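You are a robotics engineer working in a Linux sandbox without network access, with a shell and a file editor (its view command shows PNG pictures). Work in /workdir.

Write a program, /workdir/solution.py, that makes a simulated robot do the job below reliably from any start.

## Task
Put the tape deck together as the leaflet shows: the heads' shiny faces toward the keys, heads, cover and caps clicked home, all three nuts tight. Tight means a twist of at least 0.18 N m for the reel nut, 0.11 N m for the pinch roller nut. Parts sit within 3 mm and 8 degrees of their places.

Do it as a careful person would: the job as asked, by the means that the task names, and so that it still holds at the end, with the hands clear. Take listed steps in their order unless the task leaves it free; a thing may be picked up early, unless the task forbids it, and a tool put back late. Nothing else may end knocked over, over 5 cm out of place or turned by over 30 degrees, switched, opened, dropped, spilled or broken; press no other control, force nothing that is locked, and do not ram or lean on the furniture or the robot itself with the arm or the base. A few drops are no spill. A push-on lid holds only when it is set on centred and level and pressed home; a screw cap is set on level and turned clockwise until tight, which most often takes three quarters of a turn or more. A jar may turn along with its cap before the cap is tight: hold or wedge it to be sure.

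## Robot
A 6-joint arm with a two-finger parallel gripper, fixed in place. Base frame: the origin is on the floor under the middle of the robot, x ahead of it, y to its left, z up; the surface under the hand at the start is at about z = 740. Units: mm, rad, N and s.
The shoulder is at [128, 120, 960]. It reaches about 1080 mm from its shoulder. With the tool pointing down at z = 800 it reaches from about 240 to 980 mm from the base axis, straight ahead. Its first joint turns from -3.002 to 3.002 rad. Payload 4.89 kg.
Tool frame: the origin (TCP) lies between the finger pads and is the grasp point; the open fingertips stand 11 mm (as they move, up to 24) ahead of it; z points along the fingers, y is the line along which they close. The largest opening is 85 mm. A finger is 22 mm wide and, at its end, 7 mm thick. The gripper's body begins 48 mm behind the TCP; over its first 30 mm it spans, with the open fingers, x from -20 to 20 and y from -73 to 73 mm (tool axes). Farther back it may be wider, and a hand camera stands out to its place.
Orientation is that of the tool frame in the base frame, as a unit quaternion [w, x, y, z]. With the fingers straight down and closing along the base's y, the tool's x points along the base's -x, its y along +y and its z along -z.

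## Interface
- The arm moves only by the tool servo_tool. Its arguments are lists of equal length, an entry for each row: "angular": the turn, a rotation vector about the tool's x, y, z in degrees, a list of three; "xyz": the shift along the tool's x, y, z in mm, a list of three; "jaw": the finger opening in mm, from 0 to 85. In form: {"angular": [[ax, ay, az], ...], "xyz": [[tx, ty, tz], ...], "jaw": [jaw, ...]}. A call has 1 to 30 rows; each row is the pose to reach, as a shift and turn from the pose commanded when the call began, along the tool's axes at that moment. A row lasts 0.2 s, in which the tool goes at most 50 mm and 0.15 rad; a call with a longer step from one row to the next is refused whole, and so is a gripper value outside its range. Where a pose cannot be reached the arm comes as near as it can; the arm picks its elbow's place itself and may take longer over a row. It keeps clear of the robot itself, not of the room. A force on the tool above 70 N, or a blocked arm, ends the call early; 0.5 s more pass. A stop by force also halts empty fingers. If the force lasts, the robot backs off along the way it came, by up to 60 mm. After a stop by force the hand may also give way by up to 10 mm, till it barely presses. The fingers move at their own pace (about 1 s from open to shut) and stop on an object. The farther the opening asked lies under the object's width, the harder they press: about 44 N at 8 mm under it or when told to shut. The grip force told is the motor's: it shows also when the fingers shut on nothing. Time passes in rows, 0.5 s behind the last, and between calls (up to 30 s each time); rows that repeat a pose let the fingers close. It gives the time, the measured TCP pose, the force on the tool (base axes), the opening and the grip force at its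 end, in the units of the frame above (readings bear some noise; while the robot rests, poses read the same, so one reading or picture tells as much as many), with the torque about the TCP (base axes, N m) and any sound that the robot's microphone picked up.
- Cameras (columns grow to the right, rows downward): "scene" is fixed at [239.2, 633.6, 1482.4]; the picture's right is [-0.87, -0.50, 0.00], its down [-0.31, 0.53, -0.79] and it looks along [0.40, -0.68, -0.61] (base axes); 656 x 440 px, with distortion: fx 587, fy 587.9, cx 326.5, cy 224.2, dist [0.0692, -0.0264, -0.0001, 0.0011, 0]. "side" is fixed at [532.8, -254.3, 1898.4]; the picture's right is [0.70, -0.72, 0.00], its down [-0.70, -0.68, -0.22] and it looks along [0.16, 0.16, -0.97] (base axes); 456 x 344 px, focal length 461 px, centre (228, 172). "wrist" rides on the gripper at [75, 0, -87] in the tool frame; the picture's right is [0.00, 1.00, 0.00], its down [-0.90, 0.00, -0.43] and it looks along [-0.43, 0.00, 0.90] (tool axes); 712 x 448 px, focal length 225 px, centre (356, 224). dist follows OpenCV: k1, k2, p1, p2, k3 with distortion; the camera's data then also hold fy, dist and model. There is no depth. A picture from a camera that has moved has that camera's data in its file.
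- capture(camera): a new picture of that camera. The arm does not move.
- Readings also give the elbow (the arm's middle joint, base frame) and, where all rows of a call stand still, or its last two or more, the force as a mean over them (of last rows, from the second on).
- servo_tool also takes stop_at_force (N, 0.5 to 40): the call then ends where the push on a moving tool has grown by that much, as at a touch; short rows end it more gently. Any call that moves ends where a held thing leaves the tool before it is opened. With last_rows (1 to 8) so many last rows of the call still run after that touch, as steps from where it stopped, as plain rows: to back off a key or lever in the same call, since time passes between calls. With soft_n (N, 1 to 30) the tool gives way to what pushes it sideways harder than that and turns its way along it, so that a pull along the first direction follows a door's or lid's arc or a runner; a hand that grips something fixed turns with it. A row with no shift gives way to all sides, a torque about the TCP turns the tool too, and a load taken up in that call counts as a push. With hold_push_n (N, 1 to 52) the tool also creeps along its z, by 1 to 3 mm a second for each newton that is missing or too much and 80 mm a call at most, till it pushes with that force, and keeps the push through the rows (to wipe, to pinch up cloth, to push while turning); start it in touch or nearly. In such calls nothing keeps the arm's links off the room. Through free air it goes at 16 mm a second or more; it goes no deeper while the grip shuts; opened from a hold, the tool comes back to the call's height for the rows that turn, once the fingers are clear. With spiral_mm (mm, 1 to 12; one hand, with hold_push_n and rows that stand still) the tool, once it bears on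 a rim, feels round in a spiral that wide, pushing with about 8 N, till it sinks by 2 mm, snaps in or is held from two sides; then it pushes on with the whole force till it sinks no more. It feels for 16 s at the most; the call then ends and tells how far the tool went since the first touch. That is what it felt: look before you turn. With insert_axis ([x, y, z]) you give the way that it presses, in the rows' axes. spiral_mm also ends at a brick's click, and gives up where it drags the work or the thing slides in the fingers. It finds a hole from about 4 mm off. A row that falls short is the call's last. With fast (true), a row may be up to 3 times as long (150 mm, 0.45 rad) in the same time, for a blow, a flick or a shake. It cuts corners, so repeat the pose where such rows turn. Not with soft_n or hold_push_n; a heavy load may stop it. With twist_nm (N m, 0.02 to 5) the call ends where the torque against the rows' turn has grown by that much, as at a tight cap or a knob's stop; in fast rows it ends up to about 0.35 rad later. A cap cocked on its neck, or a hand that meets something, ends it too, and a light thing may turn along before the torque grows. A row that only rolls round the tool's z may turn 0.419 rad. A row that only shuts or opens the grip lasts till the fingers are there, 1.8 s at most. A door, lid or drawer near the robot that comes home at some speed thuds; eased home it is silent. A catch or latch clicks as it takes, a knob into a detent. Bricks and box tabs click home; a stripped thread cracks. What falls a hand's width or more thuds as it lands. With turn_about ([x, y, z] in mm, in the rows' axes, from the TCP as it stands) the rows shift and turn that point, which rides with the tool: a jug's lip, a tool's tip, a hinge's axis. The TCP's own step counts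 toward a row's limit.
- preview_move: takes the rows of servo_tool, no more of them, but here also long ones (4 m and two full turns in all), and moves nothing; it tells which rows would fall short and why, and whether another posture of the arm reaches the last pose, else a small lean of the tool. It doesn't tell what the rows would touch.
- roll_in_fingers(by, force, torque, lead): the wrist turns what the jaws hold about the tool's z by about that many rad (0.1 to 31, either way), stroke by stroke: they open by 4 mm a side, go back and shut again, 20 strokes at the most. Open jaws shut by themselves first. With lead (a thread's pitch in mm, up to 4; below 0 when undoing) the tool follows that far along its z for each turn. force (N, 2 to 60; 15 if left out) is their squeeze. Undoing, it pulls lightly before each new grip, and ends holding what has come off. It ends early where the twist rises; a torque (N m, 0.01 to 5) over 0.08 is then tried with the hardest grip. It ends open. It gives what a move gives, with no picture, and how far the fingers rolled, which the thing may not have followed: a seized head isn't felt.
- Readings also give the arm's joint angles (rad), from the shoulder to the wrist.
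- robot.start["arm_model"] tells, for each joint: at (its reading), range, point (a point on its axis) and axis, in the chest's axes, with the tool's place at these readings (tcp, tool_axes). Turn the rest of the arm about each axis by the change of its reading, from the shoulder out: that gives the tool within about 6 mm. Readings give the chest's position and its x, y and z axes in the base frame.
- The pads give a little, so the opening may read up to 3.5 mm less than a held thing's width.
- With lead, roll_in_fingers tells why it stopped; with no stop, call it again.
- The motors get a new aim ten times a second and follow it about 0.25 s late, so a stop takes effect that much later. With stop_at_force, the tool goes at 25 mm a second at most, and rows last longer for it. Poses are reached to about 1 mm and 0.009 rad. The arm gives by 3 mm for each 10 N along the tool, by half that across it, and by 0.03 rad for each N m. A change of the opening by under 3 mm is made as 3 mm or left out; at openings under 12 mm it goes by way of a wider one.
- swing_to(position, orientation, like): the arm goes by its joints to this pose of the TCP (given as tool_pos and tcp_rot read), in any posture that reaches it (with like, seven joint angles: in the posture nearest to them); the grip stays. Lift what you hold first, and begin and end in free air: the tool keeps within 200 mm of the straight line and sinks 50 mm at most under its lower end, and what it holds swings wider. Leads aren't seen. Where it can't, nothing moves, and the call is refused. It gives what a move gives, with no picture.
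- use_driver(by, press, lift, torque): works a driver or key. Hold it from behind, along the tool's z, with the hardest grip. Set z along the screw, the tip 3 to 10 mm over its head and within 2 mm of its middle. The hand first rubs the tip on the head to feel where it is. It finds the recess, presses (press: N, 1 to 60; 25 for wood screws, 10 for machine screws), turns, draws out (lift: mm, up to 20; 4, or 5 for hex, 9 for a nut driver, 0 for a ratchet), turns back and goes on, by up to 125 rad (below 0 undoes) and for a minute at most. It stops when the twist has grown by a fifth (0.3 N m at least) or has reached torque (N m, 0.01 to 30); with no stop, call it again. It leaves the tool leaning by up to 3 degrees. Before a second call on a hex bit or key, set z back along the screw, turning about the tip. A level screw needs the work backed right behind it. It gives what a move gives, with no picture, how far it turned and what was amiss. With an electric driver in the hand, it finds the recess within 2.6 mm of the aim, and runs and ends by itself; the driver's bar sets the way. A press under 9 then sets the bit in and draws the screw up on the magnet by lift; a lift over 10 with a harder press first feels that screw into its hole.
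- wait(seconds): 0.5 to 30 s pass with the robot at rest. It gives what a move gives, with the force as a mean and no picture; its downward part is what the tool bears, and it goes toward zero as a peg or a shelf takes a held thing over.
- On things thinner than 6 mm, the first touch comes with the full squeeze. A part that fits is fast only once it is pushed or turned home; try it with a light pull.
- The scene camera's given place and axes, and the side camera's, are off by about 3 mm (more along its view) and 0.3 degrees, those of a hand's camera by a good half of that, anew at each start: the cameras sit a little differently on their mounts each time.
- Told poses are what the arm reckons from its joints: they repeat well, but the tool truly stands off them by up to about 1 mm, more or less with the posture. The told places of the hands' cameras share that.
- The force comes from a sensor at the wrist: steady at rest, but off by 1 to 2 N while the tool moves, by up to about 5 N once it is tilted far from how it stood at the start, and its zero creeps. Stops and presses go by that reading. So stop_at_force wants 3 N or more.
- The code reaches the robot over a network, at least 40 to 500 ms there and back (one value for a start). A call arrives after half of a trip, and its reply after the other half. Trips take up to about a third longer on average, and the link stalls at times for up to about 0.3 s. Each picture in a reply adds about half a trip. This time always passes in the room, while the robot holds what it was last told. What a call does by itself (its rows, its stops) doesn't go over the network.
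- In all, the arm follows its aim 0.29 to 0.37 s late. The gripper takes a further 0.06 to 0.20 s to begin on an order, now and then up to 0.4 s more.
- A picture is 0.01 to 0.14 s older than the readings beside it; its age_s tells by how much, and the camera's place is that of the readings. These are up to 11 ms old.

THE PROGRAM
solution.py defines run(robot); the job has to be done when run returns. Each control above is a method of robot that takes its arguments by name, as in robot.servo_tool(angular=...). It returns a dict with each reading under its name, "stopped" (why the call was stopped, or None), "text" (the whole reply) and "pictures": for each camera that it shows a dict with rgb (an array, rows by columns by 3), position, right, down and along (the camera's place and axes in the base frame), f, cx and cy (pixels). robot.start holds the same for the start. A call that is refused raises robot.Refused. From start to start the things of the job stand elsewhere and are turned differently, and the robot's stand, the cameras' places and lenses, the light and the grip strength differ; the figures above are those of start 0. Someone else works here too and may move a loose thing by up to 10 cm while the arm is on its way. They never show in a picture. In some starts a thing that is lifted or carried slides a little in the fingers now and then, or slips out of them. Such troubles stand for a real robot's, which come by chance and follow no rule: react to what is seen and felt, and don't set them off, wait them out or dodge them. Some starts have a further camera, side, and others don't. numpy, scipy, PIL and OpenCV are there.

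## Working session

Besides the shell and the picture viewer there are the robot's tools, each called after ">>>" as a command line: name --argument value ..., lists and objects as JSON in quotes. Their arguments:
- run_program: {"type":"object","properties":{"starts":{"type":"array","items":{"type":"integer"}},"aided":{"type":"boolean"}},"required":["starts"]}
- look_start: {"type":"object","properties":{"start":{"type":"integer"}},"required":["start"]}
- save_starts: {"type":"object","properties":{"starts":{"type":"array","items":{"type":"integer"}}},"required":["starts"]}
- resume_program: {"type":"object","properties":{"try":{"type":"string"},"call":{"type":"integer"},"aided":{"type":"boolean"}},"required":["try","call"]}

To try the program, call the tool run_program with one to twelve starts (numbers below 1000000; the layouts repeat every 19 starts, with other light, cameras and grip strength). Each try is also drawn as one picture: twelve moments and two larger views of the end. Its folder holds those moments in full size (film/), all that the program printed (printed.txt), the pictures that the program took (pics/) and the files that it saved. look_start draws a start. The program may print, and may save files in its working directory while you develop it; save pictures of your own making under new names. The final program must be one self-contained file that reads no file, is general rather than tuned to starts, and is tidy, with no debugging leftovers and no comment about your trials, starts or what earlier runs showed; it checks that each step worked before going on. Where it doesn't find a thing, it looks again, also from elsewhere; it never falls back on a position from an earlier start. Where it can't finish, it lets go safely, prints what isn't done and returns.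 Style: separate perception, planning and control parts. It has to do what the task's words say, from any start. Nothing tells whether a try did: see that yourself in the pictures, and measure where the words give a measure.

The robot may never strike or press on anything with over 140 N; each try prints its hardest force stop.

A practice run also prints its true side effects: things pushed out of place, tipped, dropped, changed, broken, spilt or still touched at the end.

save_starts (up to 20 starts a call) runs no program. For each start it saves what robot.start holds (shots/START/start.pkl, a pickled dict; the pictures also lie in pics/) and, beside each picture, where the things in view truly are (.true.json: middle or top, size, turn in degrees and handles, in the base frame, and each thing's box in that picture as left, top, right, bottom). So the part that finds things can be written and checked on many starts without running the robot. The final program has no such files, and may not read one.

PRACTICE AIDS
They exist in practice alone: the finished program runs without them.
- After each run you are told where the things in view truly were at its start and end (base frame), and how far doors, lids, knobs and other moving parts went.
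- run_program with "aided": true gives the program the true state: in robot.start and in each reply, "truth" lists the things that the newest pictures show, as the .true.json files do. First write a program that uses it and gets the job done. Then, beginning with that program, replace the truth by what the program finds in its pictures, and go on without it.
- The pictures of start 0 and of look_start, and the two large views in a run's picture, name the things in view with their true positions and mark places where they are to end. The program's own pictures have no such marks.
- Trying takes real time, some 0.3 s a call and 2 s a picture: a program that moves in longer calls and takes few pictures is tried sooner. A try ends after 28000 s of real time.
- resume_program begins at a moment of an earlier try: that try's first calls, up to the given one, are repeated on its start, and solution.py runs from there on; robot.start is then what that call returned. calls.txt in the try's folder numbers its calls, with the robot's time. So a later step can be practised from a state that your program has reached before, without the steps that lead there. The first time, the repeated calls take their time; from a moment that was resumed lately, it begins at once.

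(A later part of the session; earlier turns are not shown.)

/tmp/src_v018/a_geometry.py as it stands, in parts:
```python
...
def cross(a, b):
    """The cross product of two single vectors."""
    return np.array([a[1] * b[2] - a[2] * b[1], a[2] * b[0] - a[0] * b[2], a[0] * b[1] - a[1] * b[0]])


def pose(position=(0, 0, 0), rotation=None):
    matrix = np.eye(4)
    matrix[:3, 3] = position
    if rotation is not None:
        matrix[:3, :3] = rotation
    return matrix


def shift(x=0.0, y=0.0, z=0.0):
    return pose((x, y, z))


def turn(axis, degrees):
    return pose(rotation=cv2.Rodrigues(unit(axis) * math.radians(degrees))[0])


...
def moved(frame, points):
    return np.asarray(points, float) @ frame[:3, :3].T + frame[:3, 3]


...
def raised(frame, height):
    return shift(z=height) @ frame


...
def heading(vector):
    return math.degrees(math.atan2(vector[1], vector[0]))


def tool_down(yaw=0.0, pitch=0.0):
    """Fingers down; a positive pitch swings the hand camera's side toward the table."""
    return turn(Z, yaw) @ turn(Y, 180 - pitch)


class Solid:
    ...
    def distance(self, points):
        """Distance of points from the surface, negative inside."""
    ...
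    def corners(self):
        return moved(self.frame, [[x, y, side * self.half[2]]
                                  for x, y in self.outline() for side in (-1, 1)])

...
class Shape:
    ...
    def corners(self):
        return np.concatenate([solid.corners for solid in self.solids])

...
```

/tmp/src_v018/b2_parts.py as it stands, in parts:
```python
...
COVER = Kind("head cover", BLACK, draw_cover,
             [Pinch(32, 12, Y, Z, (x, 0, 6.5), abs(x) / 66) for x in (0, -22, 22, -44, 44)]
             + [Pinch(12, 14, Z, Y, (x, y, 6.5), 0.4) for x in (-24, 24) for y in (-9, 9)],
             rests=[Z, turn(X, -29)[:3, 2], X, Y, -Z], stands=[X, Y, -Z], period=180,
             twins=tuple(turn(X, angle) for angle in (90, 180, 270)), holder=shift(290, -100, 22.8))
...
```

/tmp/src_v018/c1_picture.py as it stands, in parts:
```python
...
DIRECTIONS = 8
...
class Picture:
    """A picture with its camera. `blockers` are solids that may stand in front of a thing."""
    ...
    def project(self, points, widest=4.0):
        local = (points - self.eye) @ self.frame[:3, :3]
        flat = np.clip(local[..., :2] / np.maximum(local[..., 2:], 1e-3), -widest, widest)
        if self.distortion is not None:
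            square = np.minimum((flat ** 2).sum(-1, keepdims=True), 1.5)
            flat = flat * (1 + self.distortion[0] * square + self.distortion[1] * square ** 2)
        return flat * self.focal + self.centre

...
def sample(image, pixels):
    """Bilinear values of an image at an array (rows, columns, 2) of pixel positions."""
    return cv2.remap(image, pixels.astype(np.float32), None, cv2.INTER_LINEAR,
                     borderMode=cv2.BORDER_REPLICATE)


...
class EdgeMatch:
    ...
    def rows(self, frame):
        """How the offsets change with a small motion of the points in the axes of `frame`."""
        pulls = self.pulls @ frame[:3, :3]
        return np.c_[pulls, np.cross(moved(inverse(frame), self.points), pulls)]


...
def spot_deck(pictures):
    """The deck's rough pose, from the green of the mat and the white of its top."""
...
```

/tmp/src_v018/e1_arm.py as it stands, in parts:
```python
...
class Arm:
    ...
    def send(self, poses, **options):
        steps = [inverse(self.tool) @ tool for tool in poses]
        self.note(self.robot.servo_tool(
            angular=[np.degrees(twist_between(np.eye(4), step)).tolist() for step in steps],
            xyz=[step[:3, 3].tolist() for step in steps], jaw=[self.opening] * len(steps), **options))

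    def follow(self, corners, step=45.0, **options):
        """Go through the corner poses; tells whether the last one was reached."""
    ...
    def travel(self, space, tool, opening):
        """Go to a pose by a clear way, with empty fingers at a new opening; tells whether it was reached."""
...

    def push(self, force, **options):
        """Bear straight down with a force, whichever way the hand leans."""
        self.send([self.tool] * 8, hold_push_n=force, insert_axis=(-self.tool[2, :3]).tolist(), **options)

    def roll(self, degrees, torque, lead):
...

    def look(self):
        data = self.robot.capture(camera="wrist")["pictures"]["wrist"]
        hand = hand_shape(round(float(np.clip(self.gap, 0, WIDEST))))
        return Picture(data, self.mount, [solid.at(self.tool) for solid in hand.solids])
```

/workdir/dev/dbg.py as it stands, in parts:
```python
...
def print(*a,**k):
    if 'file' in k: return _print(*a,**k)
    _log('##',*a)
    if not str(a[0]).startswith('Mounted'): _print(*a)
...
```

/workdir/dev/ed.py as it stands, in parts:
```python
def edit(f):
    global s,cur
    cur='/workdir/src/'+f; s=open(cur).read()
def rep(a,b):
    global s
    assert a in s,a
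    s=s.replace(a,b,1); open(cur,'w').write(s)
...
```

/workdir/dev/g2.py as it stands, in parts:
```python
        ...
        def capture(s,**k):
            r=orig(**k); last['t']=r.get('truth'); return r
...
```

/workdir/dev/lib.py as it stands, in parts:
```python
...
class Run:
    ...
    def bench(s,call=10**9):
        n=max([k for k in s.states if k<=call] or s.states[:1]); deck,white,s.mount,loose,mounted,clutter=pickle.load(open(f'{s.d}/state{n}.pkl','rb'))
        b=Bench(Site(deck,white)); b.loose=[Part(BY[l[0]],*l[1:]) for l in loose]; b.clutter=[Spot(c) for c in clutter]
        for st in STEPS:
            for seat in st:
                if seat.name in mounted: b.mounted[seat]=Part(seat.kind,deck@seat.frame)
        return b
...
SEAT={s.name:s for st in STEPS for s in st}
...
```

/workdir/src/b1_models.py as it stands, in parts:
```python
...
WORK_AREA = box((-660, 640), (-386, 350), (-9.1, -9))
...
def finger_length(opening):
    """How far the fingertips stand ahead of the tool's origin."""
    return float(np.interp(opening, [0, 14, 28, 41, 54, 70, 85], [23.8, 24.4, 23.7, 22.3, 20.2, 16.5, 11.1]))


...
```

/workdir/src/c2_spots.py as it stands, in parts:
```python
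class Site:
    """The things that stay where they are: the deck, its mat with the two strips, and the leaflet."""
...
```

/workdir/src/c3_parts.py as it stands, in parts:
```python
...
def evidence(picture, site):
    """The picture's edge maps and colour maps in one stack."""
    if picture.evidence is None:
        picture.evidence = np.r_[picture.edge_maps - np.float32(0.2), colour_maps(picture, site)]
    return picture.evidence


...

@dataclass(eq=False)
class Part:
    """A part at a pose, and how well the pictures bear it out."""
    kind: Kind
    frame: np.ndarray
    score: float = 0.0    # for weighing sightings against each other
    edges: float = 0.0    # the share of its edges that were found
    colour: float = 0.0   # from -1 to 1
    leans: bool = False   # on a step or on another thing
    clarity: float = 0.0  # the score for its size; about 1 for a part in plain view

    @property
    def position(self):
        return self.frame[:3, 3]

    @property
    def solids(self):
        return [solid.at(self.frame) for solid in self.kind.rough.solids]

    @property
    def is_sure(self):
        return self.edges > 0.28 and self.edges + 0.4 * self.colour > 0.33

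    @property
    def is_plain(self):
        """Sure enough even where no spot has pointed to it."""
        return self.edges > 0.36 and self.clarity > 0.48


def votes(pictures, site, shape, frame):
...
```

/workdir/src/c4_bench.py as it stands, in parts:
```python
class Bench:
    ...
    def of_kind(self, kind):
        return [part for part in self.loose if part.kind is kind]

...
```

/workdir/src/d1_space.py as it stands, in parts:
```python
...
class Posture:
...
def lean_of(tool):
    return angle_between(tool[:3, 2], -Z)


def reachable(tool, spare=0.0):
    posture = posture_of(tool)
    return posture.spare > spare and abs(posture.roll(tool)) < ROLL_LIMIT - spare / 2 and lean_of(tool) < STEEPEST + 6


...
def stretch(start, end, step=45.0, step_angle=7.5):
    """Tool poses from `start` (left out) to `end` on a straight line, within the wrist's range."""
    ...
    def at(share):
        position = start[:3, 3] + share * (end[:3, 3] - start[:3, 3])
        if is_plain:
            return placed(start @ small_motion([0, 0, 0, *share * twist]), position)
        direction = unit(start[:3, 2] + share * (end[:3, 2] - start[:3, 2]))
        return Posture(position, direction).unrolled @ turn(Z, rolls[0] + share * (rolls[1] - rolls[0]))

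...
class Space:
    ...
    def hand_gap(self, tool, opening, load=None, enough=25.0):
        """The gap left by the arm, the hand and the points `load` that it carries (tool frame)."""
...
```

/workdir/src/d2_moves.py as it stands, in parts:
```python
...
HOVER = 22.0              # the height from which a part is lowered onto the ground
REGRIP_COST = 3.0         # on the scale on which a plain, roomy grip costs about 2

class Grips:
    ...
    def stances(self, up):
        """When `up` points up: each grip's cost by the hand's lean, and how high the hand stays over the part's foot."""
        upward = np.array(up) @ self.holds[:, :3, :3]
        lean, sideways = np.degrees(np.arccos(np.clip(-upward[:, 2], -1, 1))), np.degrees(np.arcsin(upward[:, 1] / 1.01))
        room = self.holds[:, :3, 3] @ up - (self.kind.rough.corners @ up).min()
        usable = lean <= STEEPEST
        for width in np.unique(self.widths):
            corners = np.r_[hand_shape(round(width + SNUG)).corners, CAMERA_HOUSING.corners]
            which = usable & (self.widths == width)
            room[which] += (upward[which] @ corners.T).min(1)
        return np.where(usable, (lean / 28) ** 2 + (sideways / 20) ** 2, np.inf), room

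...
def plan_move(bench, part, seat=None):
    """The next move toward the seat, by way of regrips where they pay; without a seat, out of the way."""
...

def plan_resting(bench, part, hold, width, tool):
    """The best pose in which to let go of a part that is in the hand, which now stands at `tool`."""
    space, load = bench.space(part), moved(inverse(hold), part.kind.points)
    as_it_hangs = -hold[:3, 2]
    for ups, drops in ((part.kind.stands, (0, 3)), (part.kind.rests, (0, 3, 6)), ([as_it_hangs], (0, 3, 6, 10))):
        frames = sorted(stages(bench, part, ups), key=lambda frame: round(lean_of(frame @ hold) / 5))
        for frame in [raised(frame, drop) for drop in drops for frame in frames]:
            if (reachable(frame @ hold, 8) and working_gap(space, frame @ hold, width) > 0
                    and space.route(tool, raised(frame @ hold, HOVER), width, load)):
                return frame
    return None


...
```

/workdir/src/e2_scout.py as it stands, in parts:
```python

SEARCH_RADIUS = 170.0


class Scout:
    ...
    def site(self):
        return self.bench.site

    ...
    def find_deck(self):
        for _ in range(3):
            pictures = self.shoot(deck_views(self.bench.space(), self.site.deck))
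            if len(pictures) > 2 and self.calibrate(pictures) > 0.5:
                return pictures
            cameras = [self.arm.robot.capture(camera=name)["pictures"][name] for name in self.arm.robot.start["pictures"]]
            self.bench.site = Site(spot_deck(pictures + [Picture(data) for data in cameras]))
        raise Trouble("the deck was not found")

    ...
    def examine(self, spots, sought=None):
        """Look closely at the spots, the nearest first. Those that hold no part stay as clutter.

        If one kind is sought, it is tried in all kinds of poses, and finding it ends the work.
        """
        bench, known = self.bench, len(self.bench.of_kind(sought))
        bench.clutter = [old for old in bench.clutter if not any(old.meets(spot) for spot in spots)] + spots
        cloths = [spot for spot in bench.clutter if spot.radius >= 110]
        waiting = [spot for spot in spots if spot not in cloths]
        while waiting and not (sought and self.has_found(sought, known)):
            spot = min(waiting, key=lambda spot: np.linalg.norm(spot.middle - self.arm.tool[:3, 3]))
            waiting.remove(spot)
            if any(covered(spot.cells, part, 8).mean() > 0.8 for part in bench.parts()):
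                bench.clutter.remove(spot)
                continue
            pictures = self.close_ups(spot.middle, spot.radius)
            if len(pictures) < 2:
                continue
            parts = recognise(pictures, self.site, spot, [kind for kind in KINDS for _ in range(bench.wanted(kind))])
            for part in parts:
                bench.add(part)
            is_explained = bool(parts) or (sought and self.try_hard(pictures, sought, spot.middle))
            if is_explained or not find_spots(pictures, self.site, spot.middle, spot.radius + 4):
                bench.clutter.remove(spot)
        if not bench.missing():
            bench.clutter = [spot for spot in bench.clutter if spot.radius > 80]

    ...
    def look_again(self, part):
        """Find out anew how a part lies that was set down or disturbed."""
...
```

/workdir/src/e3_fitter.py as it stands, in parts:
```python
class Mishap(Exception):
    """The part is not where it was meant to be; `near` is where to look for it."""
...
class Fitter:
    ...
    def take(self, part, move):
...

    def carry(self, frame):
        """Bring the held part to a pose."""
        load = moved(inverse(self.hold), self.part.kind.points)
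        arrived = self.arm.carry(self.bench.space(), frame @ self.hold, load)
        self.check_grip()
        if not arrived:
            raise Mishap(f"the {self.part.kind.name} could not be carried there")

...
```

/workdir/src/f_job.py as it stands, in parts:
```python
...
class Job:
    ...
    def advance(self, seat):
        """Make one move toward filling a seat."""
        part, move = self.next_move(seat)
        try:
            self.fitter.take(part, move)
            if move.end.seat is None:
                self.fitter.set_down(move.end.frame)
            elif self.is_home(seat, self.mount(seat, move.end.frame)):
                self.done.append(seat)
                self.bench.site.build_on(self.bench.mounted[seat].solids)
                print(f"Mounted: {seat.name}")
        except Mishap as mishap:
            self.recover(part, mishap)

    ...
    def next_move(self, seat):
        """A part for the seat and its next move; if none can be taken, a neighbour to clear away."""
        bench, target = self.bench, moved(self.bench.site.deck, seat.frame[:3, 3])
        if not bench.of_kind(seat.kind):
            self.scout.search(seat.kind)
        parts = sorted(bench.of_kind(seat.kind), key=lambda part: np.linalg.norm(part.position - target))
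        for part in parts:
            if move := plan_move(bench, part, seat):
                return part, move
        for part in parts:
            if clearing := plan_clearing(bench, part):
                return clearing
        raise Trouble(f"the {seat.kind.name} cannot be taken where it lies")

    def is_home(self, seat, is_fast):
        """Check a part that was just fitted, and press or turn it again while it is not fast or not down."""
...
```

```bash
cd /workdir; cat > /tmp/e.py <<'EOF'
exec(open('/workdir/dev/ed.py').read())
edit('d2_moves.py')
rep('''def plan_resting(bench''','''@dataclass(eq=False)
class Drag:
    """Shut fingers bear on a part with the tool at `tool`, and draw it along `way`."""
    tool: np.ndarray
    way: np.ndarray


def plan_drag(bench, part):
    """How to draw a part out of a tight place, to where it has most room; or None."""
    space, points = bench.space(part), moved(part.frame, part.kind.points)
    walls = [solid for solid in space.solids if solid.corners[:, 2].max() > points[:, 2].min() + 4]
    top, area = [*part.position[:2], points[:, 2].max()], WORK_AREA.at(bench.site.deck)

    def room(way):
        return min(wall.distance(points + way).min() for wall in walls)

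    for way in sorted((DRAG_LENGTH * turn(Z, angle)[:3, 0] for angle in range(0, 360, 30)), key=room, reverse=True):
        is_open = all(room(share * way) > min(room(0), 2) - 1 for share in (0.25, 0.5, 0.75, 1))
        if is_open and area.distance(part.position + way * 1.5) <= area.distance(part.position) + 1:
            for lean in (0, 12, 24, 36):
                tools = [pose(top) @ turn(cross(Z, way), lean) @ tool_down(yaw) @ shift(z=-finger_length(0))
                         for yaw in heading(way) + np.array([0, 180, 90, -90])]
                for tool in tools:
                    if reachable(tool, 8) and min(space.hand_gap(pose(s * way) @ tool, 0) for s in (0, 0.5, 1)) > 1:
                        return Drag(tool, way)
    return None


def plan_resting(bench''')
rep('''REGRIP_COST = 3.0 ''','''DRAG_LENGTH = 40.0
REGRIP_COST = 3.0 ''')
edit('e1_arm.py')
rep('''    def push(self, force, **options):
        """Bear straight down with a force, whichever way the hand leans."""
        self.send([self.tool] * 8, hold_push_n=force, insert_axis=(-self.tool[2, :3]).tolist(), **options)
''','''    def push(self, force, rows=None, **options):
        """Bear straight down with a force, whichever way the hand leans; on the spot, or along the rows."""
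        self.send(rows or [self.tool] * 8, hold_push_n=force, insert_axis=(-self.tool[2, :3]).tolist(), **options)
''')
edit('e3_fitter.py')
rep('''    def carry(self, frame):''','''    def drag(self, part, plan):
        """Draw a part along the ground with a light push on its top, and see where it has come to lie."""
        arm = self.arm
        if not arm.travel(self.bench.space(), raised(plan.tool, 15), 0):
            raise Mishap(f"the way to the {part.kind.name} was blocked")
        arm.follow([raised(plan.tool, -6)], step=1.8, stop_at_force=3)
        arm.push(4, stretch(arm.tool, pose(plan.way) @ arm.tool, 1.5))
        arm.follow([raised(arm.tool, 40)], step=8)
        part.frame = pose(plan.way) @ part.frame
        self.scout.look_again(part)

    def carry(self, frame):''')
edit('f_job.py')
rep('''        try:
            self.fitter.take(part, move)
''','''        try:
            if isinstance(move, Drag):
                return self.fitter.drag(part, move)
            self.fitter.take(part, move)
''')
rep('''if none can be taken, a neighbour to clear away."""''','''if none can be taken, a move that makes room."""''')
rep('''                return clearing
''','''                return clearing
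            if drag := plan_drag(bench, part):
                return part, drag
''')
EOF
python /tmp/e.py; cat src/c3_parts.py; cat > /tmp/t.py <<'EOF'
exec(open('/workdir/dev/lib.py').read())
r=Run('019_start29'); b=r.bench(243); p=b.of_kind(COVER)[0]
t=time.time(); d=plan_drag(b,p); print(d, time.time()-t, lean_of(d.tool))
p.frame=pose(d.way)@p.frame; m=plan_move(b,p,SEAT['head cover']); print(m and (m.cost,m.end.seat,lean_of(m.start.frame@m.hold)))
EOF
python /tmp/t.py
```

```text
def step_up(values, middle, width):
    return 1 / (1 + np.exp(np.clip((middle - values) / width, -30, 30)))


def colour_maps(picture, site):
    """For each colour, how far each pixel speaks for (1) or against (-1) a part of that colour."""
    stands_out = np.nan_to_num(picture.foreground_of(site), nan=0.6)
    logs = np.log(cv2.GaussianBlur(picture.rgb.astype(np.float32), (0, 0), 0.6) / site.white + 0.05)
    warm, yellow, bright = logs[..., 0] - logs[..., 1], logs[..., 1] - logs[..., 2], logs.mean(2)
    plain = step_up(-np.abs(warm), -0.28, 0.05) * step_up(-np.abs(yellow), -0.34, 0.06)
    grey = plain * step_up(bright, -1.25, 0.15)
    likeness = {BLACK: step_up(-bright, 0.6, 0.12) * np.maximum(plain, step_up(-bright, 1.9, 0.15)),
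                GREY: grey, SHINY: grey,
                RED: step_up(warm, 0.45, 0.07),
                BLUE: step_up(-warm - yellow, 0.4, 0.08),
                BRASS: step_up(yellow - 0.7 * np.abs(warm), 0.35, 0.08)}
    return np.array([2 * likeness[colour] * stands_out - 1 for colour in sorted(likeness)], np.float32)


def evidence(picture, site):
    """The picture's edge maps and colour maps in one stack."""
    if picture.evidence is None:
        picture.evidence = np.r_[picture.edge_maps - np.float32(0.2), colour_maps(picture, site)]
    return picture.evidence


def sample_evidence(picture, shape, rotations, centres):
    """The model's samples that the picture shows, for many poses: pose index, pixel, map and weight."""
    eyes = np.einsum("oji,oj->oi", rotations, picture.eye - centres)

    def turned(index, vectors):
        return np.einsum("pij,pj->pi", rotations[index], vectors)

    edge_pose, index = shape.edges_seen(eyes)
    edge_points = centres[edge_pose] + turned(edge_pose, shape.edges[index, :3])
    along = picture.project(edge_points + turned(edge_pose, shape.edges[index, 3:6])) - picture.project(edge_points)
    directions = np.round(np.arctan2(along[:, 1], along[:, 0]) * DIRECTIONS / np.pi) % DIRECTIONS
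    lengths = np.linalg.norm(shape.edges[index, 3:6], axis=1)

    face_pose, index = shape.faces_seen(eyes)
    faces = shape.faces[index]
    face_points, normals = centres[face_pose] + turned(face_pose, faces[:, :3]), turned(face_pose, faces[:, 3:6])
    areas = faces[:, 6] * (normals * unit(picture.eye - face_points)).sum(1)
    areas[np.isin(faces[:, 7], (SHINY, BRASS)) & (normals[:, 2] < 0.7)] *= 0.1   # metal mirrors the ground

    points = np.r_[edge_points, face_points]
    seen = picture.sees(points)
    return (np.r_[edge_pose, face_pose][seen], picture.project(points[seen]),
            np.r_[directions, DIRECTIONS - 1 + faces[:, 7]][seen].astype(int), np.r_[lengths, areas / 6][seen])


def support(pictures, site, shape, rotations, positions):
    """How well the pictures bear out the model at positions (turns, places, 3) near each other."""
    centres, scores = positions.mean(1), np.zeros(positions.shape[:2])
    for picture in pictures:
        maps = evidence(picture, site)
        strides = np.array([1, maps.shape[2]])
        owners, pixels, layers, weights = sample_evidence(picture, shape, rotations, centres)
        starts = np.round(pixels).astype(int) @ strides + layers * maps[0].size
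        shifts = np.round(picture.project(positions) - picture.project(centres)[:, None]).astype(int) @ strides
        for place, column in enumerate(shifts.T):
            values = maps.take(starts + column[owners], mode="clip")
            scores[:, place] += np.bincount(owners, weights * values, len(centres))
    return scores / len(pictures)


def turns_with(kind, ups):
    """Orientations, all round the upright, in which one of the directions `ups` points up."""
    frames = []
    for up in ups:
        span = 360 if abs(up[2]) < 1 else max(kind.period, 1)
        frames += [turn(Z, yaw) @ aligning(up, Z) for yaw in np.arange(0, span, min(20, 300 / kind.radius))]
    return frames


def resting_turns(kind, site, middle, is_thorough):
    """Orientations in which the part can lie there, and for each whether it leans on something."""
    level, leaning = turns_with(kind, kind.rests), []
    slopes = (14, 27, 40) if kind.radius < 25 else (5, 10, 20)
    for direction in range(0, 360, 45 if is_thorough else 90):
        downhill = (site.deck @ turn(Z, direction))[:3, 0]
        heights = site.bearing(middle + np.linspace(-1, 1, 9)[:, None] * (kind.radius + 4) * downhill)
        if is_thorough or (np.diff(heights) < 0).any():
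            leaning += [turn(cross(Z, downhill), slope) @ frame for slope in slopes for frame in level]
    return np.array(level + leaning)[:, :3, :3], np.arange(len(level) + len(leaning)) >= len(level)


def settled(kind, site, rotations, places):
    """Positions (turns, places, 3) at which the part, so turned, touches what is under it."""
    points = np.einsum("oij,pj->opi", rotations, kind.points)
    lowest = np.argsort(points[..., 2], 1)[:, :len(kind.points) // 2:max(1, len(kind.points) // 100)]
    points = np.take_along_axis(points, lowest[..., None], 1)
    positions = np.tile(places, (len(rotations), 1, 1))
    for i, place in enumerate(places):
        positions[:, i, 2] = (site.bearing(points + place) - points[..., 2]).max(1)
    return positions


@dataclass(eq=False)
class Part:
    """A part at a pose, and how well the pictures bear it out."""
    kind: Kind
    frame: np.ndarray
    score: float = 0.0    # for weighing sightings against each other
    edges: float = 0.0    # the share of its edges that were found
    colour: float = 0.0   # from -1 to 1
    leans: bool = False   # on a step or on another thing
    clarity: float = 0.0  # the score for its size; about 1 for a part in plain view

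    @property
    def position(self):
        return self.frame[:3, 3]

    @property
    def solids(self):
        return [solid.at(self.frame) for solid in self.kind.rough.solids]

    @property
    def is_sure(self):
        return self.edges > 0.28 and self.edges + 0.4 * self.colour > 0.33

    @property
    def is_plain(self):
        """Sure enough even where no spot has pointed to it."""
        return self.edges > 0.36 and self.clarity > 0.48


def votes(pictures, site, shape, frame):
    """Summed evidence and weight of the model's edge samples, then of its face samples, per picture."""
    sums = np.zeros(4)
    for picture in pictures:
        _, pixels, layers, weights = sample_evidence(picture, shape, frame[None, :3, :3], frame[None, :3, 3])
        columns, rows = np.round(pixels).astype(int).T
        values, is_face = weights * evidence(picture, site)[layers, rows, columns], layers >= DIRECTIONS
        sums += [values[~is_face].sum(), weights[~is_face].sum(), values[is_face].sum(), weights[is_face].sum()]
    return sums / len(pictures)


def judged(pictures, site, kind, frame, leans=False):
    _, edge_length, colour, area = votes(pictures, site, kind.shape, frame)
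    edges = edge_fit(pictures, kind.shape, frame)
    score = colour + 1.5 * edge_length * (edges - 0.2)
    if kind.telltale is not None:
        score += votes(pictures, site, kind.telltale, frame) @ [4, -1.1, 6, 3.6]
    return Part(kind, frame, score * (0.94 if leans else 1), edges, colour / (area + 1e-6), leans,
                score / (area + edge_length / 2 + 1e-6))


def refitted(pictures, site, kind, frame, leans=False):
    """The part with its pose moved onto the edges near it; unless it leans, it keeps its tilt and height."""
    stiffness = (1, 1, 3, 300, 300, 100) if leans else (1, 1, 1e5, 1e7, 1e7, 100)
    frame = fitted(pictures, kind.shape, frame, (4, 3, 2, 2, 1.5), stiffness)
    return judged(pictures, site, kind, frame, leans)


def best_of(parts):
    return max(parts, key=lambda part: part.score, default=None)


def locate(pictures, site, kind, middle, is_thorough=False):
    """The best pose for a part of this kind that lies about `middle`."""
    if kind.holder is not None and np.linalg.norm((moved(inverse(site.deck), middle) - kind.holder[:3, 3])[:2]) < 25:
        kept = refitted(pictures, site, kind, site.deck @ kind.holder)
        if kept.edges > 0.47:
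            return kept
    rotations, leans = resting_turns(kind, site, middle, is_thorough)
    offsets = offsets_around(max(6 + 4 * is_thorough, 0.33 * kind.radius), 2.0 if kind.radius < 25 else 3.0)
    positions = settled(kind, site, rotations, middle + offsets)
    scores = support(pictures, site, kind.rough, rotations, positions)
    places, scores = scores.argmax(1), scores.max(1)
    parts = []
    for group in (np.nonzero(~leans)[0], np.nonzero(leans)[0]):
        for i in group[np.argsort(-scores[group])[:6]]:
            if scores[i] >= min(0.6 * scores.max(), scores.max()) or not (parts or leans[i]):
                parts.append(refitted(pictures, site, kind, pose(positions[i, places[i]], rotations[i]), leans[i]))
    return best_of(parts)


def likely_places(pictures, site, kind, middle, radius, count=4):
    """Where the pictures look most like a part of this kind, for ground too motley to show spots."""
    rotations, ticks, peaks = np.array(turns_with(kind, kind.rests))[:, :3, :3], np.arange(-10.5, 12, 3), []
    for tile in site.grounded(middle + offsets_around(radius, 24.0)):
        seeing = [picture for picture in pictures if picture.sees(tile[None] + 30 * Z).all()]
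        if len(seeing) > 1:
            positions = settled(kind, site, rotations, tile + grid(ticks, ticks).reshape(-1, 3))
            scores = support(seeing, site, kind.rough, rotations, positions) * (1 - 0.7 / len(seeing))
            peaks.append((scores.max(), positions.reshape(-1, 3)[scores.argmax()]))
    places = []
    for _, place in sorted(peaks, key=lambda peak: -peak[0]):
        if all(np.linalg.norm(place - other) > 1.5 * kind.radius for other in places):
            places.append(place)
    return places[:count]


def right_way_round(pictures, site, part, expected=None):
    """The best of the poses that look much like the part's; in doubt, the one that was expected."""
    parts = [part]
    for twin in part.kind.twins:
        frame = part.frame @ twin
        if not part.leans:
            frame = placed(frame, settled(part.kind, site, frame[None, :3, :3], frame[None, :3, 3])[0, 0])
        parts.append(refitted(pictures, site, part.kind, frame, part.leans))
    if expected is not None:
        for other in parts:
            other.score *= 1.1 if angle_between(other.frame[:3, 2], expected[:3, 2]) < 50 else 1
    return best_of(parts)


def densest(cells, radius):
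    """The middle of the disc that covers the most cells, and those cells."""
    few = cells[::1 + len(cells) // 500]
    middle = few[(np.linalg.norm(few[:, None, :2] - few[:, :2], axis=2) < radius).sum(1).argmax()]
    for _ in range(3):
        inside = cells[np.linalg.norm(cells[:, :2] - middle[:2], axis=1) < radius + 3]
        middle = inside.mean(0)
    return middle, inside


def may_be(pictures, site, kind, cells):
    """Whether a patch is large enough for the kind and shows enough of its colour."""
    shares = [(sample(evidence(picture, site)[DIRECTIONS - 1 + kind.colour], picture.project(cells)[None]) > -0.3).mean()
              for picture in pictures]
    return len(cells) * SPOT_CELL ** 2 > 0.45 * kind.smallest_footprint and max(shares) > 0.12


def recognise(pictures, site, spot, kinds):
    """The parts, of the kinds listed, that make up a spot."""
    reach = spot.radius + 6
    cells = [patch.cells for patch in find_spots(pictures, site, spot.middle, spot.radius + 30)
             if np.linalg.norm(patch.cells[:, :2] - spot.middle[:2], axis=1).min() < reach]
    cells, kinds, found = np.concatenate(cells or [spot.cells]), list(kinds), []
    while len(cells) * SPOT_CELL ** 2 > SMALLEST_SPOT:
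        trials = []
        for kind in sorted(set(kinds), key=KINDS.index):
            middle, inside = densest(cells, kind.radius)
            if may_be(pictures, site, kind, inside):
                trials.append(locate(pictures, site, kind, middle))
            if kind.radius > 50 and abs(kind.radius - spot.radius) < 15 and not found:
                trials.append(locate(pictures, site, kind, spot.middle))   # large things fool the ground's colour
        best = best_of([part for part in trials if part.is_sure and part.clarity > 0.33
                        and not any(overlap(part, other) for other in found)])
        if best is None:
            middle, _ = densest(cells, 12)
            cells = cells[np.linalg.norm(cells[:, :2] - middle[:2], axis=1) > (25 if len(cells) < 300 else np.inf)]
            continue
        found.append(right_way_round(pictures, site, best))
        kinds.remove(best.kind)
        cells = cells[~covered(cells, found[-1], 7)]
    return found


def covered(points, part, margin):
    """Which points lie within `margin` of the part's outline as seen from above."""
    outline = cv2.convexHull(moved(part.frame, part.kind.points)[:, :2].astype(np.float32))
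    return np.array([cv2.pointPolygonTest(outline, (float(x), float(y)), True) > -margin for x, y, _ in points])


def overlap(part, other):
    points = moved(part.frame, part.kind.points)
    return min(solid.distance(np.r_[points, [part.position]]).min() for solid in other.solids) < -3


def in_fingers(picture, site, kind, tool, expected):
    """The held part as the picture shows it. It may have slid, mostly downward, and swung about the closing line."""
    across = tool[:3, 1]
    level = unit(cross(across, Z))
    axes = pose(rotation=np.array([level, across, cross(level, across)]).T)
    swings, slides = np.arange(-30, 31, 5), grid(np.arange(-4, 4.1, 1.0), np.arange(-9, 6.1, 1.0)).reshape(-1, 3)
    pivot = placed(tool, moved(tool, [0, 0, 20]))
    frames = np.array([pivot @ turn(Y, swing) @ inverse(pivot) @ expected for swing in swings])
    positions = frames[:, None, :3, 3] + slides[:, :2] @ axes[:3, [0, 2]].T
    scores = support([picture], site, kind.shape, frames[:, :3, :3], positions)
    scores -= 0.01 * np.abs(scores).max() * (np.abs(swings[:, None]) / 4 + np.abs(slides[:, :2]) @ [3, 1])
    swing, slide = np.unravel_index(scores.argmax(), scores.shape)
    unswung = len(swings) // 2
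    parts = []
    for doubt, frame in ((0, expected), (0.04, placed(expected, positions[unswung, scores[unswung].argmax()])),
                         (0.12, placed(frames[swing], positions[swing, slide]))):
        frame = fitted([picture], kind.shape, frame, (4, 3, 2, 2, 1.5), (25, 5, 2, 1e6, 1e4, 1e6), axes, True)
        parts.append(judged([picture], site, kind, frame))
        parts[-1].score = parts[-1].edges - doubt
    return best_of(parts)


def deck_in_view(picture, site):
    """The deck's pose as one picture shows it, which takes in the arm's error in this very posture."""
    return fitted([picture], DECK, site.deck, (3, 2, 1.5, 1.5), (30, 30, 1e6, 1e12, 1e12, 1e6), is_anchored=True)


def on_seat(pictures, site, seat):
    """The seat's part, at whatever height on its post or in its holes the pictures show it.

    The deck is too motley a background for a colour to count against a part.
    """
    parts = []
    for rise in np.arange(0, seat.travel + 2, 2.0):
        frame = fitted(pictures, seat.kind.shape, raised(site.deck @ seat.frame, rise), (2.5, 2, 1.5),
                       (60, 60, 1, 1e7, 1e7, 1e4), is_anchored=True)
        parts.append(judged(pictures, site, seat.kind, frame))
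    best = max(parts, key=lambda part: part.edges + 0.2 * part.colour)
    if len(pictures) > 1:
        cocked = refitted(pictures, site, seat.kind, best.frame, leans=True)
        best = cocked if cocked.edges > best.edges + 0.08 else best
    best.colour = max(best.colour, 0)
    return best
Drag(tool=array([[ -0.87,   0.5 ,   0.  , 472.95],
       [  0.5 ,   0.87,  -0.  , -57.95],
       [ -0.  ,   0.  ,  -1.  , 797.63],
       [  0.  ,   0.  ,   0.  ,   1.  ]]), way=array([-34.64,  20.  ,   0.  ])) 0.18166351318359375 0.0
(np.float64(16.08820624527), None, 44.83003615313834)
```

```bash
cd /workdir; cat src/c1_picture.py src/c2_spots.py; awk 'length>120{print FILENAME": "FNR": "length}' src/*.py
```

```text
# =====================================================================================
# Perception
# =====================================================================================

FAINT_EDGE = 0.035   # relative contrast per pixel that counts as half an edge
DIRECTIONS = 8
SPOT_CELL, SMALLEST_SPOT = 2.0, 70.0


class Picture:
    """A picture with its camera. `blockers` are solids that may stand in front of a thing."""

    def __init__(self, data, mount=np.eye(4), blockers=()):
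        self.rgb = np.ascontiguousarray(data["rgb"])
        axes = np.stack([data["right"], data["down"], data["along"]], 1)
        self.told = pose(data["position"], Rotation.from_matrix(axes).as_matrix())
        self.frame = self.told @ mount
        self.focal = np.array([data["f"], data.get("fy", data["f"])])
        self.centre = np.array([data["cx"], data["cy"]]) - 0.5
        self.distortion = data.get("dist")
        self.blockers = list(blockers)
        self.foreground = self.evidence = None

    @property
    def eye(self):
        return self.frame[:3, 3]

    def project(self, points, widest=4.0):
        local = (points - self.eye) @ self.frame[:3, :3]
        flat = np.clip(local[..., :2] / np.maximum(local[..., 2:], 1e-3), -widest, widest)
        if self.distortion is not None:
            square = np.minimum((flat ** 2).sum(-1, keepdims=True), 1.5)
            flat = flat * (1 + self.distortion[0] * square + self.distortion[1] * square ** 2)
        return flat * self.focal + self.centre

    def inside(self, pixels, border=2):
        size = np.array(self.rgb.shape[1::-1])
        return ((pixels >= border) & (pixels < size - 1 - border)).all(-1)

    def sees(self, points):
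        seen = self.inside(self.project(points))
        if not seen.any():
            return seen
        low, high = points[seen].min(0), points[seen].max(0)
        sight = (low + high) / 2 - self.eye
        for solid in self.blockers:
            offset = solid.frame[:3, 3] - self.eye
            share = np.clip(offset @ sight / (sight @ sight), 0, 1)
            if np.linalg.norm(offset - share * sight) < np.linalg.norm(solid.half) + np.linalg.norm(high - low) / 2:
                seen[seen] = ~solid.hides(points[seen], self.eye)
        return seen

    def tidy(self):
        """Drop what was worked out from the picture, to save memory."""
        self.evidence = None
        for name in ("gradient", "light", "edge_maps"):
            self.__dict__.pop(name, None)

    def foreground_of(self, site):
        if self.foreground is None:
            self.foreground = foreground(self, site)
        return self.foreground

    @cached_property
    def gradient(self):
        """Change per pixel of the three colours along the rows and along the columns."""
        smooth = cv2.GaussianBlur(self.rgb.astype(np.float32), (0, 0), 0.7)
        return [cv2.Scharr(smooth, cv2.CV_32F, *order, scale=1 / 32) for order in ((1, 0), (0, 1))]

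    @cached_property
    def light(self):
        """Local brightness, by which contrasts are divided so that edges in shade count too."""
        return cv2.GaussianBlur(self.rgb.mean(2).astype(np.float32), (0, 0), 2.5) + 40

    @cached_property
    def edge_maps(self):
        """For each direction, how surely an edge running that way passes near each pixel."""
        gx, gy = self.gradient
        xx, xy, yy = [(a * b).sum(2) / self.light ** 2 for a, b in ((gx, gx), (gx, gy), (gy, gy))]
        maps, kernel = [], cv2.getStructuringElement(cv2.MORPH_CROSS, (3, 3))
        for angle in np.arange(DIRECTIONS) * math.pi / DIRECTIONS:
            c, s = math.cos(angle), math.sin(angle)
            along = np.maximum(c * c * xx + 2 * c * s * xy + s * s * yy, 0)
            straight = np.maximum(np.sqrt(np.maximum(xx + yy - along, 0)) - np.sqrt(along), 0) ** 2
            maps.append(cv2.GaussianBlur(cv2.dilate(straight / (straight + FAINT_EDGE ** 2), kernel), (0, 0), 1.0))
        return np.array(maps)


def sample(image, pixels):
    """Bilinear values of an image at an array (rows, columns, 2) of pixel positions."""
    return cv2.remap(image, pixels.astype(np.float32), None, cv2.INTER_LINEAR,
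                     borderMode=cv2.BORDER_REPLICATE)


def visible_edges(picture, shape, frame):
    """Points and tangents, in the base frame, of the model's edge samples that are in view."""
    edges = shape.edges[shape.edges_seen(moved(inverse(frame), [picture.eye]))[1]]
    points = moved(frame, edges[:, :3])
    seen = picture.sees(points)
    return points[seen], edges[seen, 3:6] @ frame[:3, :3].T


def edge_support(pictures, shape, frame, offsets):
    """The share of the model's edges that the pictures show, for each shift of the model."""
    found, total = np.zeros(len(offsets)), 1e-6
    for picture in pictures:
        points, tangents = visible_edges(picture, shape, frame)
        along = picture.project(points + tangents) - picture.project(points)
        direction = np.round(np.arctan2(along[:, 1], along[:, 0]) * DIRECTIONS / np.pi).astype(int)
        pixels = np.round(picture.project(points + offsets[:, None])).astype(int)
        columns, rows = np.clip(pixels, 0, np.array(picture.rgb.shape[1::-1]) - 1).transpose(2, 0, 1)
        lengths = np.linalg.norm(along, axis=1)
        found += picture.edge_maps[direction % DIRECTIONS, rows, columns] @ lengths
        total += lengths.sum()
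    return found / total


@dataclass
class EdgeMatch:
    """Model edge samples in one picture and how far off the picture's own edges lie."""
    points: np.ndarray
    pulls: np.ndarray       # pixels across the edge for each mm that the point moves
    offsets: np.ndarray     # pixels
    lengths: np.ndarray     # pixels
    strengths: np.ndarray   # 0 to 1
    reach: float

    @property
    def weights(self):
        return self.strengths * np.minimum(self.lengths, 3) / (1 + (self.offsets / (0.35 * self.reach)) ** 2)

    def rows(self, frame):
        """How the offsets change with a small motion of the points in the axes of `frame`."""
        pulls = self.pulls @ frame[:3, :3]
        return np.c_[pulls, np.cross(moved(inverse(frame), self.points), pulls)]


def match_edges(picture, shape, frame, reach):
    """Look up to `reach` pixels to both sides of each visible model edge for a real one."""
    points, tangents = visible_edges(picture, shape, frame)
    if not len(points):
        return EdgeMatch(points, points, *np.zeros((3, 0)), reach)
    pixels = picture.project(points)
    along = picture.project(points + tangents) - pixels
    across = unit(along) @ [[0, 1], [-1, 0]]
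    steps = np.arange(-reach - 0.5, reach + 0.6, 0.5)
    spots = pixels[:, None] + steps[:, None] * across[:, None]
    light = sample(picture.light, pixels[:, None])[..., None]
    gx, gy = [sample(image, spots) / light for image in picture.gradient]
    nx, ny = across[:, 0, None, None], across[:, 1, None, None]
    contrast = np.linalg.norm(gx * nx + gy * ny, axis=2)
    straight = np.maximum(contrast - 0.7 * np.linalg.norm(gx * ny - gy * nx, axis=2), 0)[:, 1:-1]
    before, middle, after = contrast[:, :-2], contrast[:, 1:-1], contrast[:, 2:]
    strength = straight ** 2 / (straight ** 2 + FAINT_EDGE ** 2) * ((middle >= before) & (middle > after))
    best = (strength * straight ** 0.3 * np.exp(-(steps[1:-1] / reach) ** 2)).argmax(1)
    before, middle, after, strength = [values[np.arange(len(best)), best]
                                       for values in (before, middle, after, strength)]
    peak = np.clip(0.25 * (after - before) / (2 * middle - before - after + 1e-9), -0.3, 0.3)
    pulls = np.stack([((picture.project(points + 0.1 * axis) - pixels) * across).sum(1) * 10
                      for axis in (X, Y, Z)], 1)
    return EdgeMatch(points, pulls, steps[1:-1][best] + peak, np.linalg.norm(along, axis=1), strength, reach)


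def least_squares(rows, matches, stiffness, drift=0.0):
    """The step that best removes the offsets; `stiffness` pulls `drift` + step toward zero."""
    rows, stiffness = np.concatenate(rows), np.array(stiffness, float)
    weights = np.concatenate([match.weights for match in matches])
    offsets = np.concatenate([match.offsets for match in matches])
    return np.linalg.solve(rows.T @ (rows * weights[:, None]) + np.diag(stiffness),
                           rows.T @ (weights * offsets) - stiffness * drift)


def fitted(pictures, shape, frame, reaches, stiffness, axes=np.eye(4), is_anchored=False):
    """The pose moved onto the pictures' edges.

    `stiffness` resists shifts and turns in the frame `axes`: of each step, or if anchored of their sum.
    """
    drift = np.zeros(6)
    for reach in reaches:
        basis = placed(axes, frame[:3, 3])
        matches = [match_edges(picture, shape, frame, reach) for picture in pictures]
        step = least_squares([match.rows(basis) for match in matches], matches, stiffness, drift * is_anchored)
        frame, drift = basis @ small_motion(step) @ inverse(basis) @ frame, drift + step
    return frame


def edge_fit(pictures, shape, frame):
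    """The share of the model's edges that lie closely on edges of the pictures."""
    matches = [match_edges(picture, shape, frame, 1.5) for picture in pictures]
    found = sum((m.lengths * m.strengths * np.exp(-(m.offsets / 0.8) ** 2)).sum() for m in matches)
    return found / (sum(m.lengths.sum() for m in matches) + 20)


def grid(xs, ys, z=0.0):
    """Points (rows, columns, 3) of a level grid."""
    x, y = np.meshgrid(xs, ys)
    return np.stack([x, y, z + np.zeros_like(x, float)], -1)


def offsets_around(radius, step):
    ticks = np.arange(-round(radius / step), round(radius / step) + 1) * step
    offsets = grid(ticks, ticks).reshape(-1, 3)
    return offsets[np.linalg.norm(offsets, axis=1) <= 1.1 * radius]


def spot_deck(pictures):
    """The deck's rough pose, from the green of the mat and the white of its top."""
    cell = 8.0
    xs, ys = np.arange(-1100, 1500, cell), np.arange(-1300, 1300, cell)
    green, white = np.zeros((2, len(ys), len(xs)), np.float32)
    for picture in pictures:
        rgb = picture.rgb.astype(np.float32)
        greenness = np.clip(10 * (rgb[..., 1] - rgb[..., 0]) / (rgb[..., 1] + rgb[..., 0] + 20), -1, 1)
        whiteness = np.clip(5 * (rgb.min(2) / (rgb.max(2) + 40) - 0.5), -1, 1)
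        for total, image, height in ((green, greenness, 0), (white, whiteness, 2 * CASE.half[2])):
            points = grid(xs, ys, MAT_HEIGHT + height)
            total += sample(image, picture.project(points)) * picture.sees(points)
    ticks = np.arange(-64, 65) * cell
    best = (-np.inf, None)
    for yaw in range(0, 360, 3):
        points = moved(turn(Z, -yaw), grid(ticks, ticks, -1))
        on_mat, near_mat = MAT.distance(points) < 0, MAT.distance(points) < 50
        on_case = CASE.distance(points + 2 * Z) < 0
        score = (cv2.filter2D(green, -1, (2.0 * (on_mat & ~on_case) - near_mat).astype(np.float32))
                 + cv2.filter2D(white, -1, (on_case * np.sign(points[..., 1] + 90)).astype(np.float32)))
        row, column = np.unravel_index(score.argmax(), score.shape)
        if score[row, column] > best[0]:
            best = (score[row, column], shift(xs[column], ys[row], MAT_HEIGHT) @ turn(Z, yaw))
    return best[1]


def calibrate(pictures, deck):
    """The deck's pose and the hand camera's offset on its mount, from views all round."""
    offsets = offsets_around(24, 2.0)
    trials = [deck @ turn(Z, yaw) for yaw in np.arange(-4, 4.1, 1.0)]
    support = np.array([edge_support(pictures, ROUGH_DECK, trial, offsets) for trial in trials])
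    trial, offset = np.unravel_index(support.argmax(), support.shape)
    deck, mount = pose(offsets[offset]) @ trials[trial], np.zeros(6)
    for reach in (5, 4, 3, 2, 2, 1.5, 1.5, 1.5, 1.5):
        for picture in pictures:
            picture.frame = picture.told @ small_motion(mount)
        matches = [match_edges(picture, DECK, deck, reach) for picture in pictures]
        rows = [np.c_[match.rows(deck), -match.rows(picture.frame)] for match, picture in zip(matches, pictures)]
        step = least_squares(rows, matches, [1, 1, 1e9, 1e12, 1e12, 1] + [2] * 3 + [1e6] * 3, np.r_[[0] * 6, mount])
        deck, mount = deck @ small_motion(step[:6]), mount + step[6:]
    return deck, small_motion(mount)


def white_of(pictures, deck):
    """The colour of the deck's white top, by which the colour cast and the exposure are taken out."""
    points = moved(deck, grid(np.arange(-130, 131, 10), np.arange(-20, 111, 10), 59).reshape(-1, 3))
    colours = [sample(picture.rgb, picture.project(points)[None])[0][picture.sees(points)] for picture in pictures]
    return np.median(np.concatenate(colours), 0).astype(np.float32)


class Site:
    """The things that stay where they are: the deck, its mat with the two strips, and the leaflet."""

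    def __init__(self, deck, white=None):
        self.deck, self.white = deck, white
        self.mat, *self.strips, self.case, self.plate = self.ground = [
            solid.at(deck) for solid in (MAT, *STRIPS, CASE, HEAD_PLATE)]
        self.fittings = [solid.at(deck) for solid in (*FITTINGS, LEAFLET, LEAFLET_STAND)]
        self.solids = self.ground + self.fittings
        self.tops = np.full((1000, 1400), TABLE_HEIGHT, np.float32)   # a cell for each mm, round the deck
        self.build_on(self.ground + [solid.at(deck) for solid in (*KEYS, *(post.solids[0] for post in POSTS))])

    def cells(self, points):
        size = np.array(self.tops.shape[::-1])
        return np.clip(moved(inverse(self.deck), points)[..., :2] + size / 2, 0, size - 1).round().astype(np.int32)

    def build_on(self, solids):
        """Count these solids among the things that a part can lie on."""
        for solid in solids:
            layer = cv2.fillConvexPoly(np.zeros_like(self.tops), cv2.convexHull(self.cells(solid.corners)),
                                       float(solid.corners[:, 2].max()))
            self.tops = np.maximum(self.tops, layer)
        self.relief = cv2.erode(self.tops, np.ones((5, 5)))

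    def bearing(self, points):
        """The height of what would bear the points; the very edge of a step does not count."""
        cells = self.cells(points)
        return self.relief[cells[..., 1], cells[..., 0]]

    def height(self, points):
        """The height of the ground under points."""
        heights = np.full(points.shape[:-1], TABLE_HEIGHT)
        for solid in self.ground:
            over = (np.abs(solid.local(points)[..., :2]) < solid.half[:2]).all(-1)
            heights[over] = solid.frame[2, 3] + solid.half[2]
        return heights

    def grounded(self, points):
        return np.concatenate([points[..., :2], self.height(points)[..., None]], -1)

    def layers(self):
        """Solids from the lowest up, each with the number of its plain colour, or 0."""
        return ([(TABLE.at(self.deck), 1), (self.mat, 2)] + [(line.at(self.deck), 0) for line in MAT_LINES]
                + [(strip, 1) for strip in self.strips] + [(self.case.grown(1), 0)]
                + [(solid.at(self.deck), label) for label, solid in enumerate((*TOP_PANELS, HEAD_PLATE), 3)]
                + [(solid.grown(1), 0) for solid in self.fittings])


def paint(image, picture, solid, value):
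    """Fill the solid's outline in the picture, leaving out what lies behind the camera."""
    corners = solid.corners
    depths = (corners - picture.eye) @ picture.frame[:3, 2] - 15
    ahead, behind = np.nonzero((depths[:, None] > 0) & (depths <= 0))
    shares = (depths[ahead] / (depths[ahead] - depths[behind]))[:, None]
    points = np.r_[corners[depths > 0], corners[ahead] + shares * (corners[behind] - corners[ahead])]
    if len(points):
        pixels = np.round(4 * picture.project(points, np.inf)).astype(np.int32)
        cv2.fillConvexPoly(image, cv2.convexHull(pixels), value, shift=2)


def log_colours(rgb):
    """Redness, blueness and brightness, each on a scale where 1 is a clear difference."""
    return np.log(rgb + np.float32(15)) @ np.float32([[6.5, 0, 0.7], [-6.5, -5.5, 0.7], [0, 5.5, 0.7]])


def foreground(picture, site):
    """How unlike the ground round it each pixel is, from 0 to 1; NaN where no plain ground is due."""
    labels = np.zeros(picture.rgb.shape[:2], np.uint8)
    for solid, label in site.layers() + [(solid.grown(3), 0) for solid in picture.blockers if solid is not site.case]:
        paint(labels, picture, solid, label)
    colours = log_colours(cv2.GaussianBlur(picture.rgb.astype(np.float32), (0, 0), 0.8))
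    few, width = colours[::4, ::4], 5.5 * picture.focal[0] / max(picture.eye[2] - TABLE_HEIGHT, 100)
    result, block = np.full(labels.shape, np.nan, np.float32), np.ones((5, 5))
    for label in np.unique(labels[labels > 0]):
        region = (labels == label).astype(np.uint8)
        inner, outer = cv2.erode(region, block) > 0, cv2.dilate(region, block) > 0
        if inner.sum() < 30:
            continue
        usual = ground = np.median(colours[inner], 0)
        for _ in range(4):
            trust = inner[::4, ::4] / (1 + ((few - ground) ** 2).sum(2)) ** 2
            ground = ((cv2.GaussianBlur(few * trust[..., None], (0, 0), width) + 1e-4 * usual)
                      / (cv2.GaussianBlur(trust, (0, 0), width) + 1e-4)[..., None])
        unlike = ((colours - cv2.resize(ground, labels.shape[::-1]))[outer] ** 2).sum(1) ** 2
        result[outer] = np.fmin(result[outer], unlike / (unlike + 2))
    result[labels == 0] = np.nan
    return result


class Spot:
    """A patch of ground on which something lies."""

    def __init__(self, cells):
        (x, y), self.radius = cv2.minEnclosingCircle(cells[:, :2].astype(np.float32))
        self.cells, self.middle = cells, np.array([x, y, cells[:, 2].mean()])

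    def meets(self, other):
        return np.linalg.norm(self.middle[:2] - other.middle[:2]) < other.radius

    @property
    def solids(self):
        height = 70 if self.radius > 80 else 30
        return [cylinder(self.radius, (-6, height)).at(pose(self.middle))]


def find_spots(pictures, site, middle=None, radius=None):
    """The spots on which the pictures agree, all over the table or round `middle`."""
    middle = WORK_AREA.at(site.deck).frame[:3, 3] if middle is None else middle
    xs, ys = [np.arange(-half, half, SPOT_CELL) for half in (WORK_AREA.half[:2] if radius is None else [radius] * 2)]
    cells = site.grounded(moved(placed(site.deck, middle), grid(xs, ys))) + 6 * Z
    total, count = np.zeros((2, *cells.shape[:2]), np.float32)
    for picture in pictures:
        pixels = picture.project(cells)
        values = sample(picture.foreground_of(site), pixels)
        usable = (np.isfinite(values) & picture.inside(pixels) & (unit(picture.eye - cells)[..., 2] > 0.55)
                  & ~site.case.hides(cells, picture.eye))
        total, count = total + np.where(usable, values, 0), count + usable
    taken = (cv2.GaussianBlur(total, (0, 0), 0.8) > 0.45 * cv2.GaussianBlur(count, (0, 0), 0.8) + 0.1).astype(np.uint8)
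    taken = cv2.morphologyEx(taken, cv2.MORPH_OPEN, np.ones((3, 3)))
    number, labels = cv2.connectedComponents(taken)
    patches = [cells[labels == label] for label in range(1, number)]
    return [Spot(patch) for patch in patches if len(patch) * SPOT_CELL ** 2 > SMALLEST_SPOT]
src/c3_parts.py: 223: 121
src/d2_moves.py: 39: 121
src/d2_moves.py: 41: 121
src/e2_scout.py: 45: 122
```

```bash
cd /workdir; cat > /tmp/e.py <<'EOF'
exec(open('/workdir/dev/ed.py').read())
edit('c3_parts.py')
rep('''    shares = [(sample(evidence(picture, site)[DIRECTIONS - 1 + kind.colour], picture.project(cells)[None]) > -0.3).mean()
              for picture in pictures]
''','''    layer = DIRECTIONS - 1 + kind.colour
    shares = [(sample(evidence(picture, site)[layer], picture.project(cells)[None]) > -0.3).mean()
              for picture in pictures]
''')
edit('d2_moves.py')
rep('''        """When `up` points up: each grip's cost by the hand's lean, and how high the hand stays over the part's foot."""
        upward = np.array(up) @ self.holds[:, :3, :3]
        lean, sideways = np.degrees(np.arccos(np.clip(-upward[:, 2], -1, 1))), np.degrees(np.arcsin(upward[:, 1] / 1.01))
''','''        """When `up` points up: each grip's cost by the hand's lean, and the hand's height over the part's foot."""
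        upward = np.array(up) @ self.holds[:, :3, :3]
        lean = np.degrees(np.arccos(np.clip(-upward[:, 2], -1, 1)))
        sideways = np.degrees(np.arcsin(upward[:, 1] / 1.01))
''')
edit('e2_scout.py')
rep('''            cameras = [self.arm.robot.capture(camera=name)["pictures"][name] for name in self.arm.robot.start["pictures"]]
            self.bench.site = Site(spot_deck(pictures + [Picture(data) for data in cameras]))
''','''            self.bench.site = Site(spot_deck(pictures + self.arm.room_pictures()))
''')
rep('''        cloths = [spot for spot in bench.clutter if spot.radius >= 110]
        waiting = [spot for spot in spots if spot not in cloths]
''','''        waiting = [spot for spot in spots if spot.radius < LARGEST_SPOT]
''')
rep('''SEARCH_RADIUS = 170.0
''','''SEARCH_RADIUS = 170.0
LARGEST_SPOT = 110.0   # the radius from which a spot is something other than parts
''')
edit('e1_arm.py')
rep('''    def look(self):
''','''    def room_pictures(self):
        """New pictures from the cameras that do not ride on the hand."""
        names = [name for name in self.robot.start["pictures"] if name != "wrist"]
        return [Picture(self.robot.capture(camera=name)["pictures"][name]) for name in names]

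    def look(self):
''')
EOF
python /tmp/e.py; sh build.sh dev/dbg.py
```

```text
2452 solution.py
```

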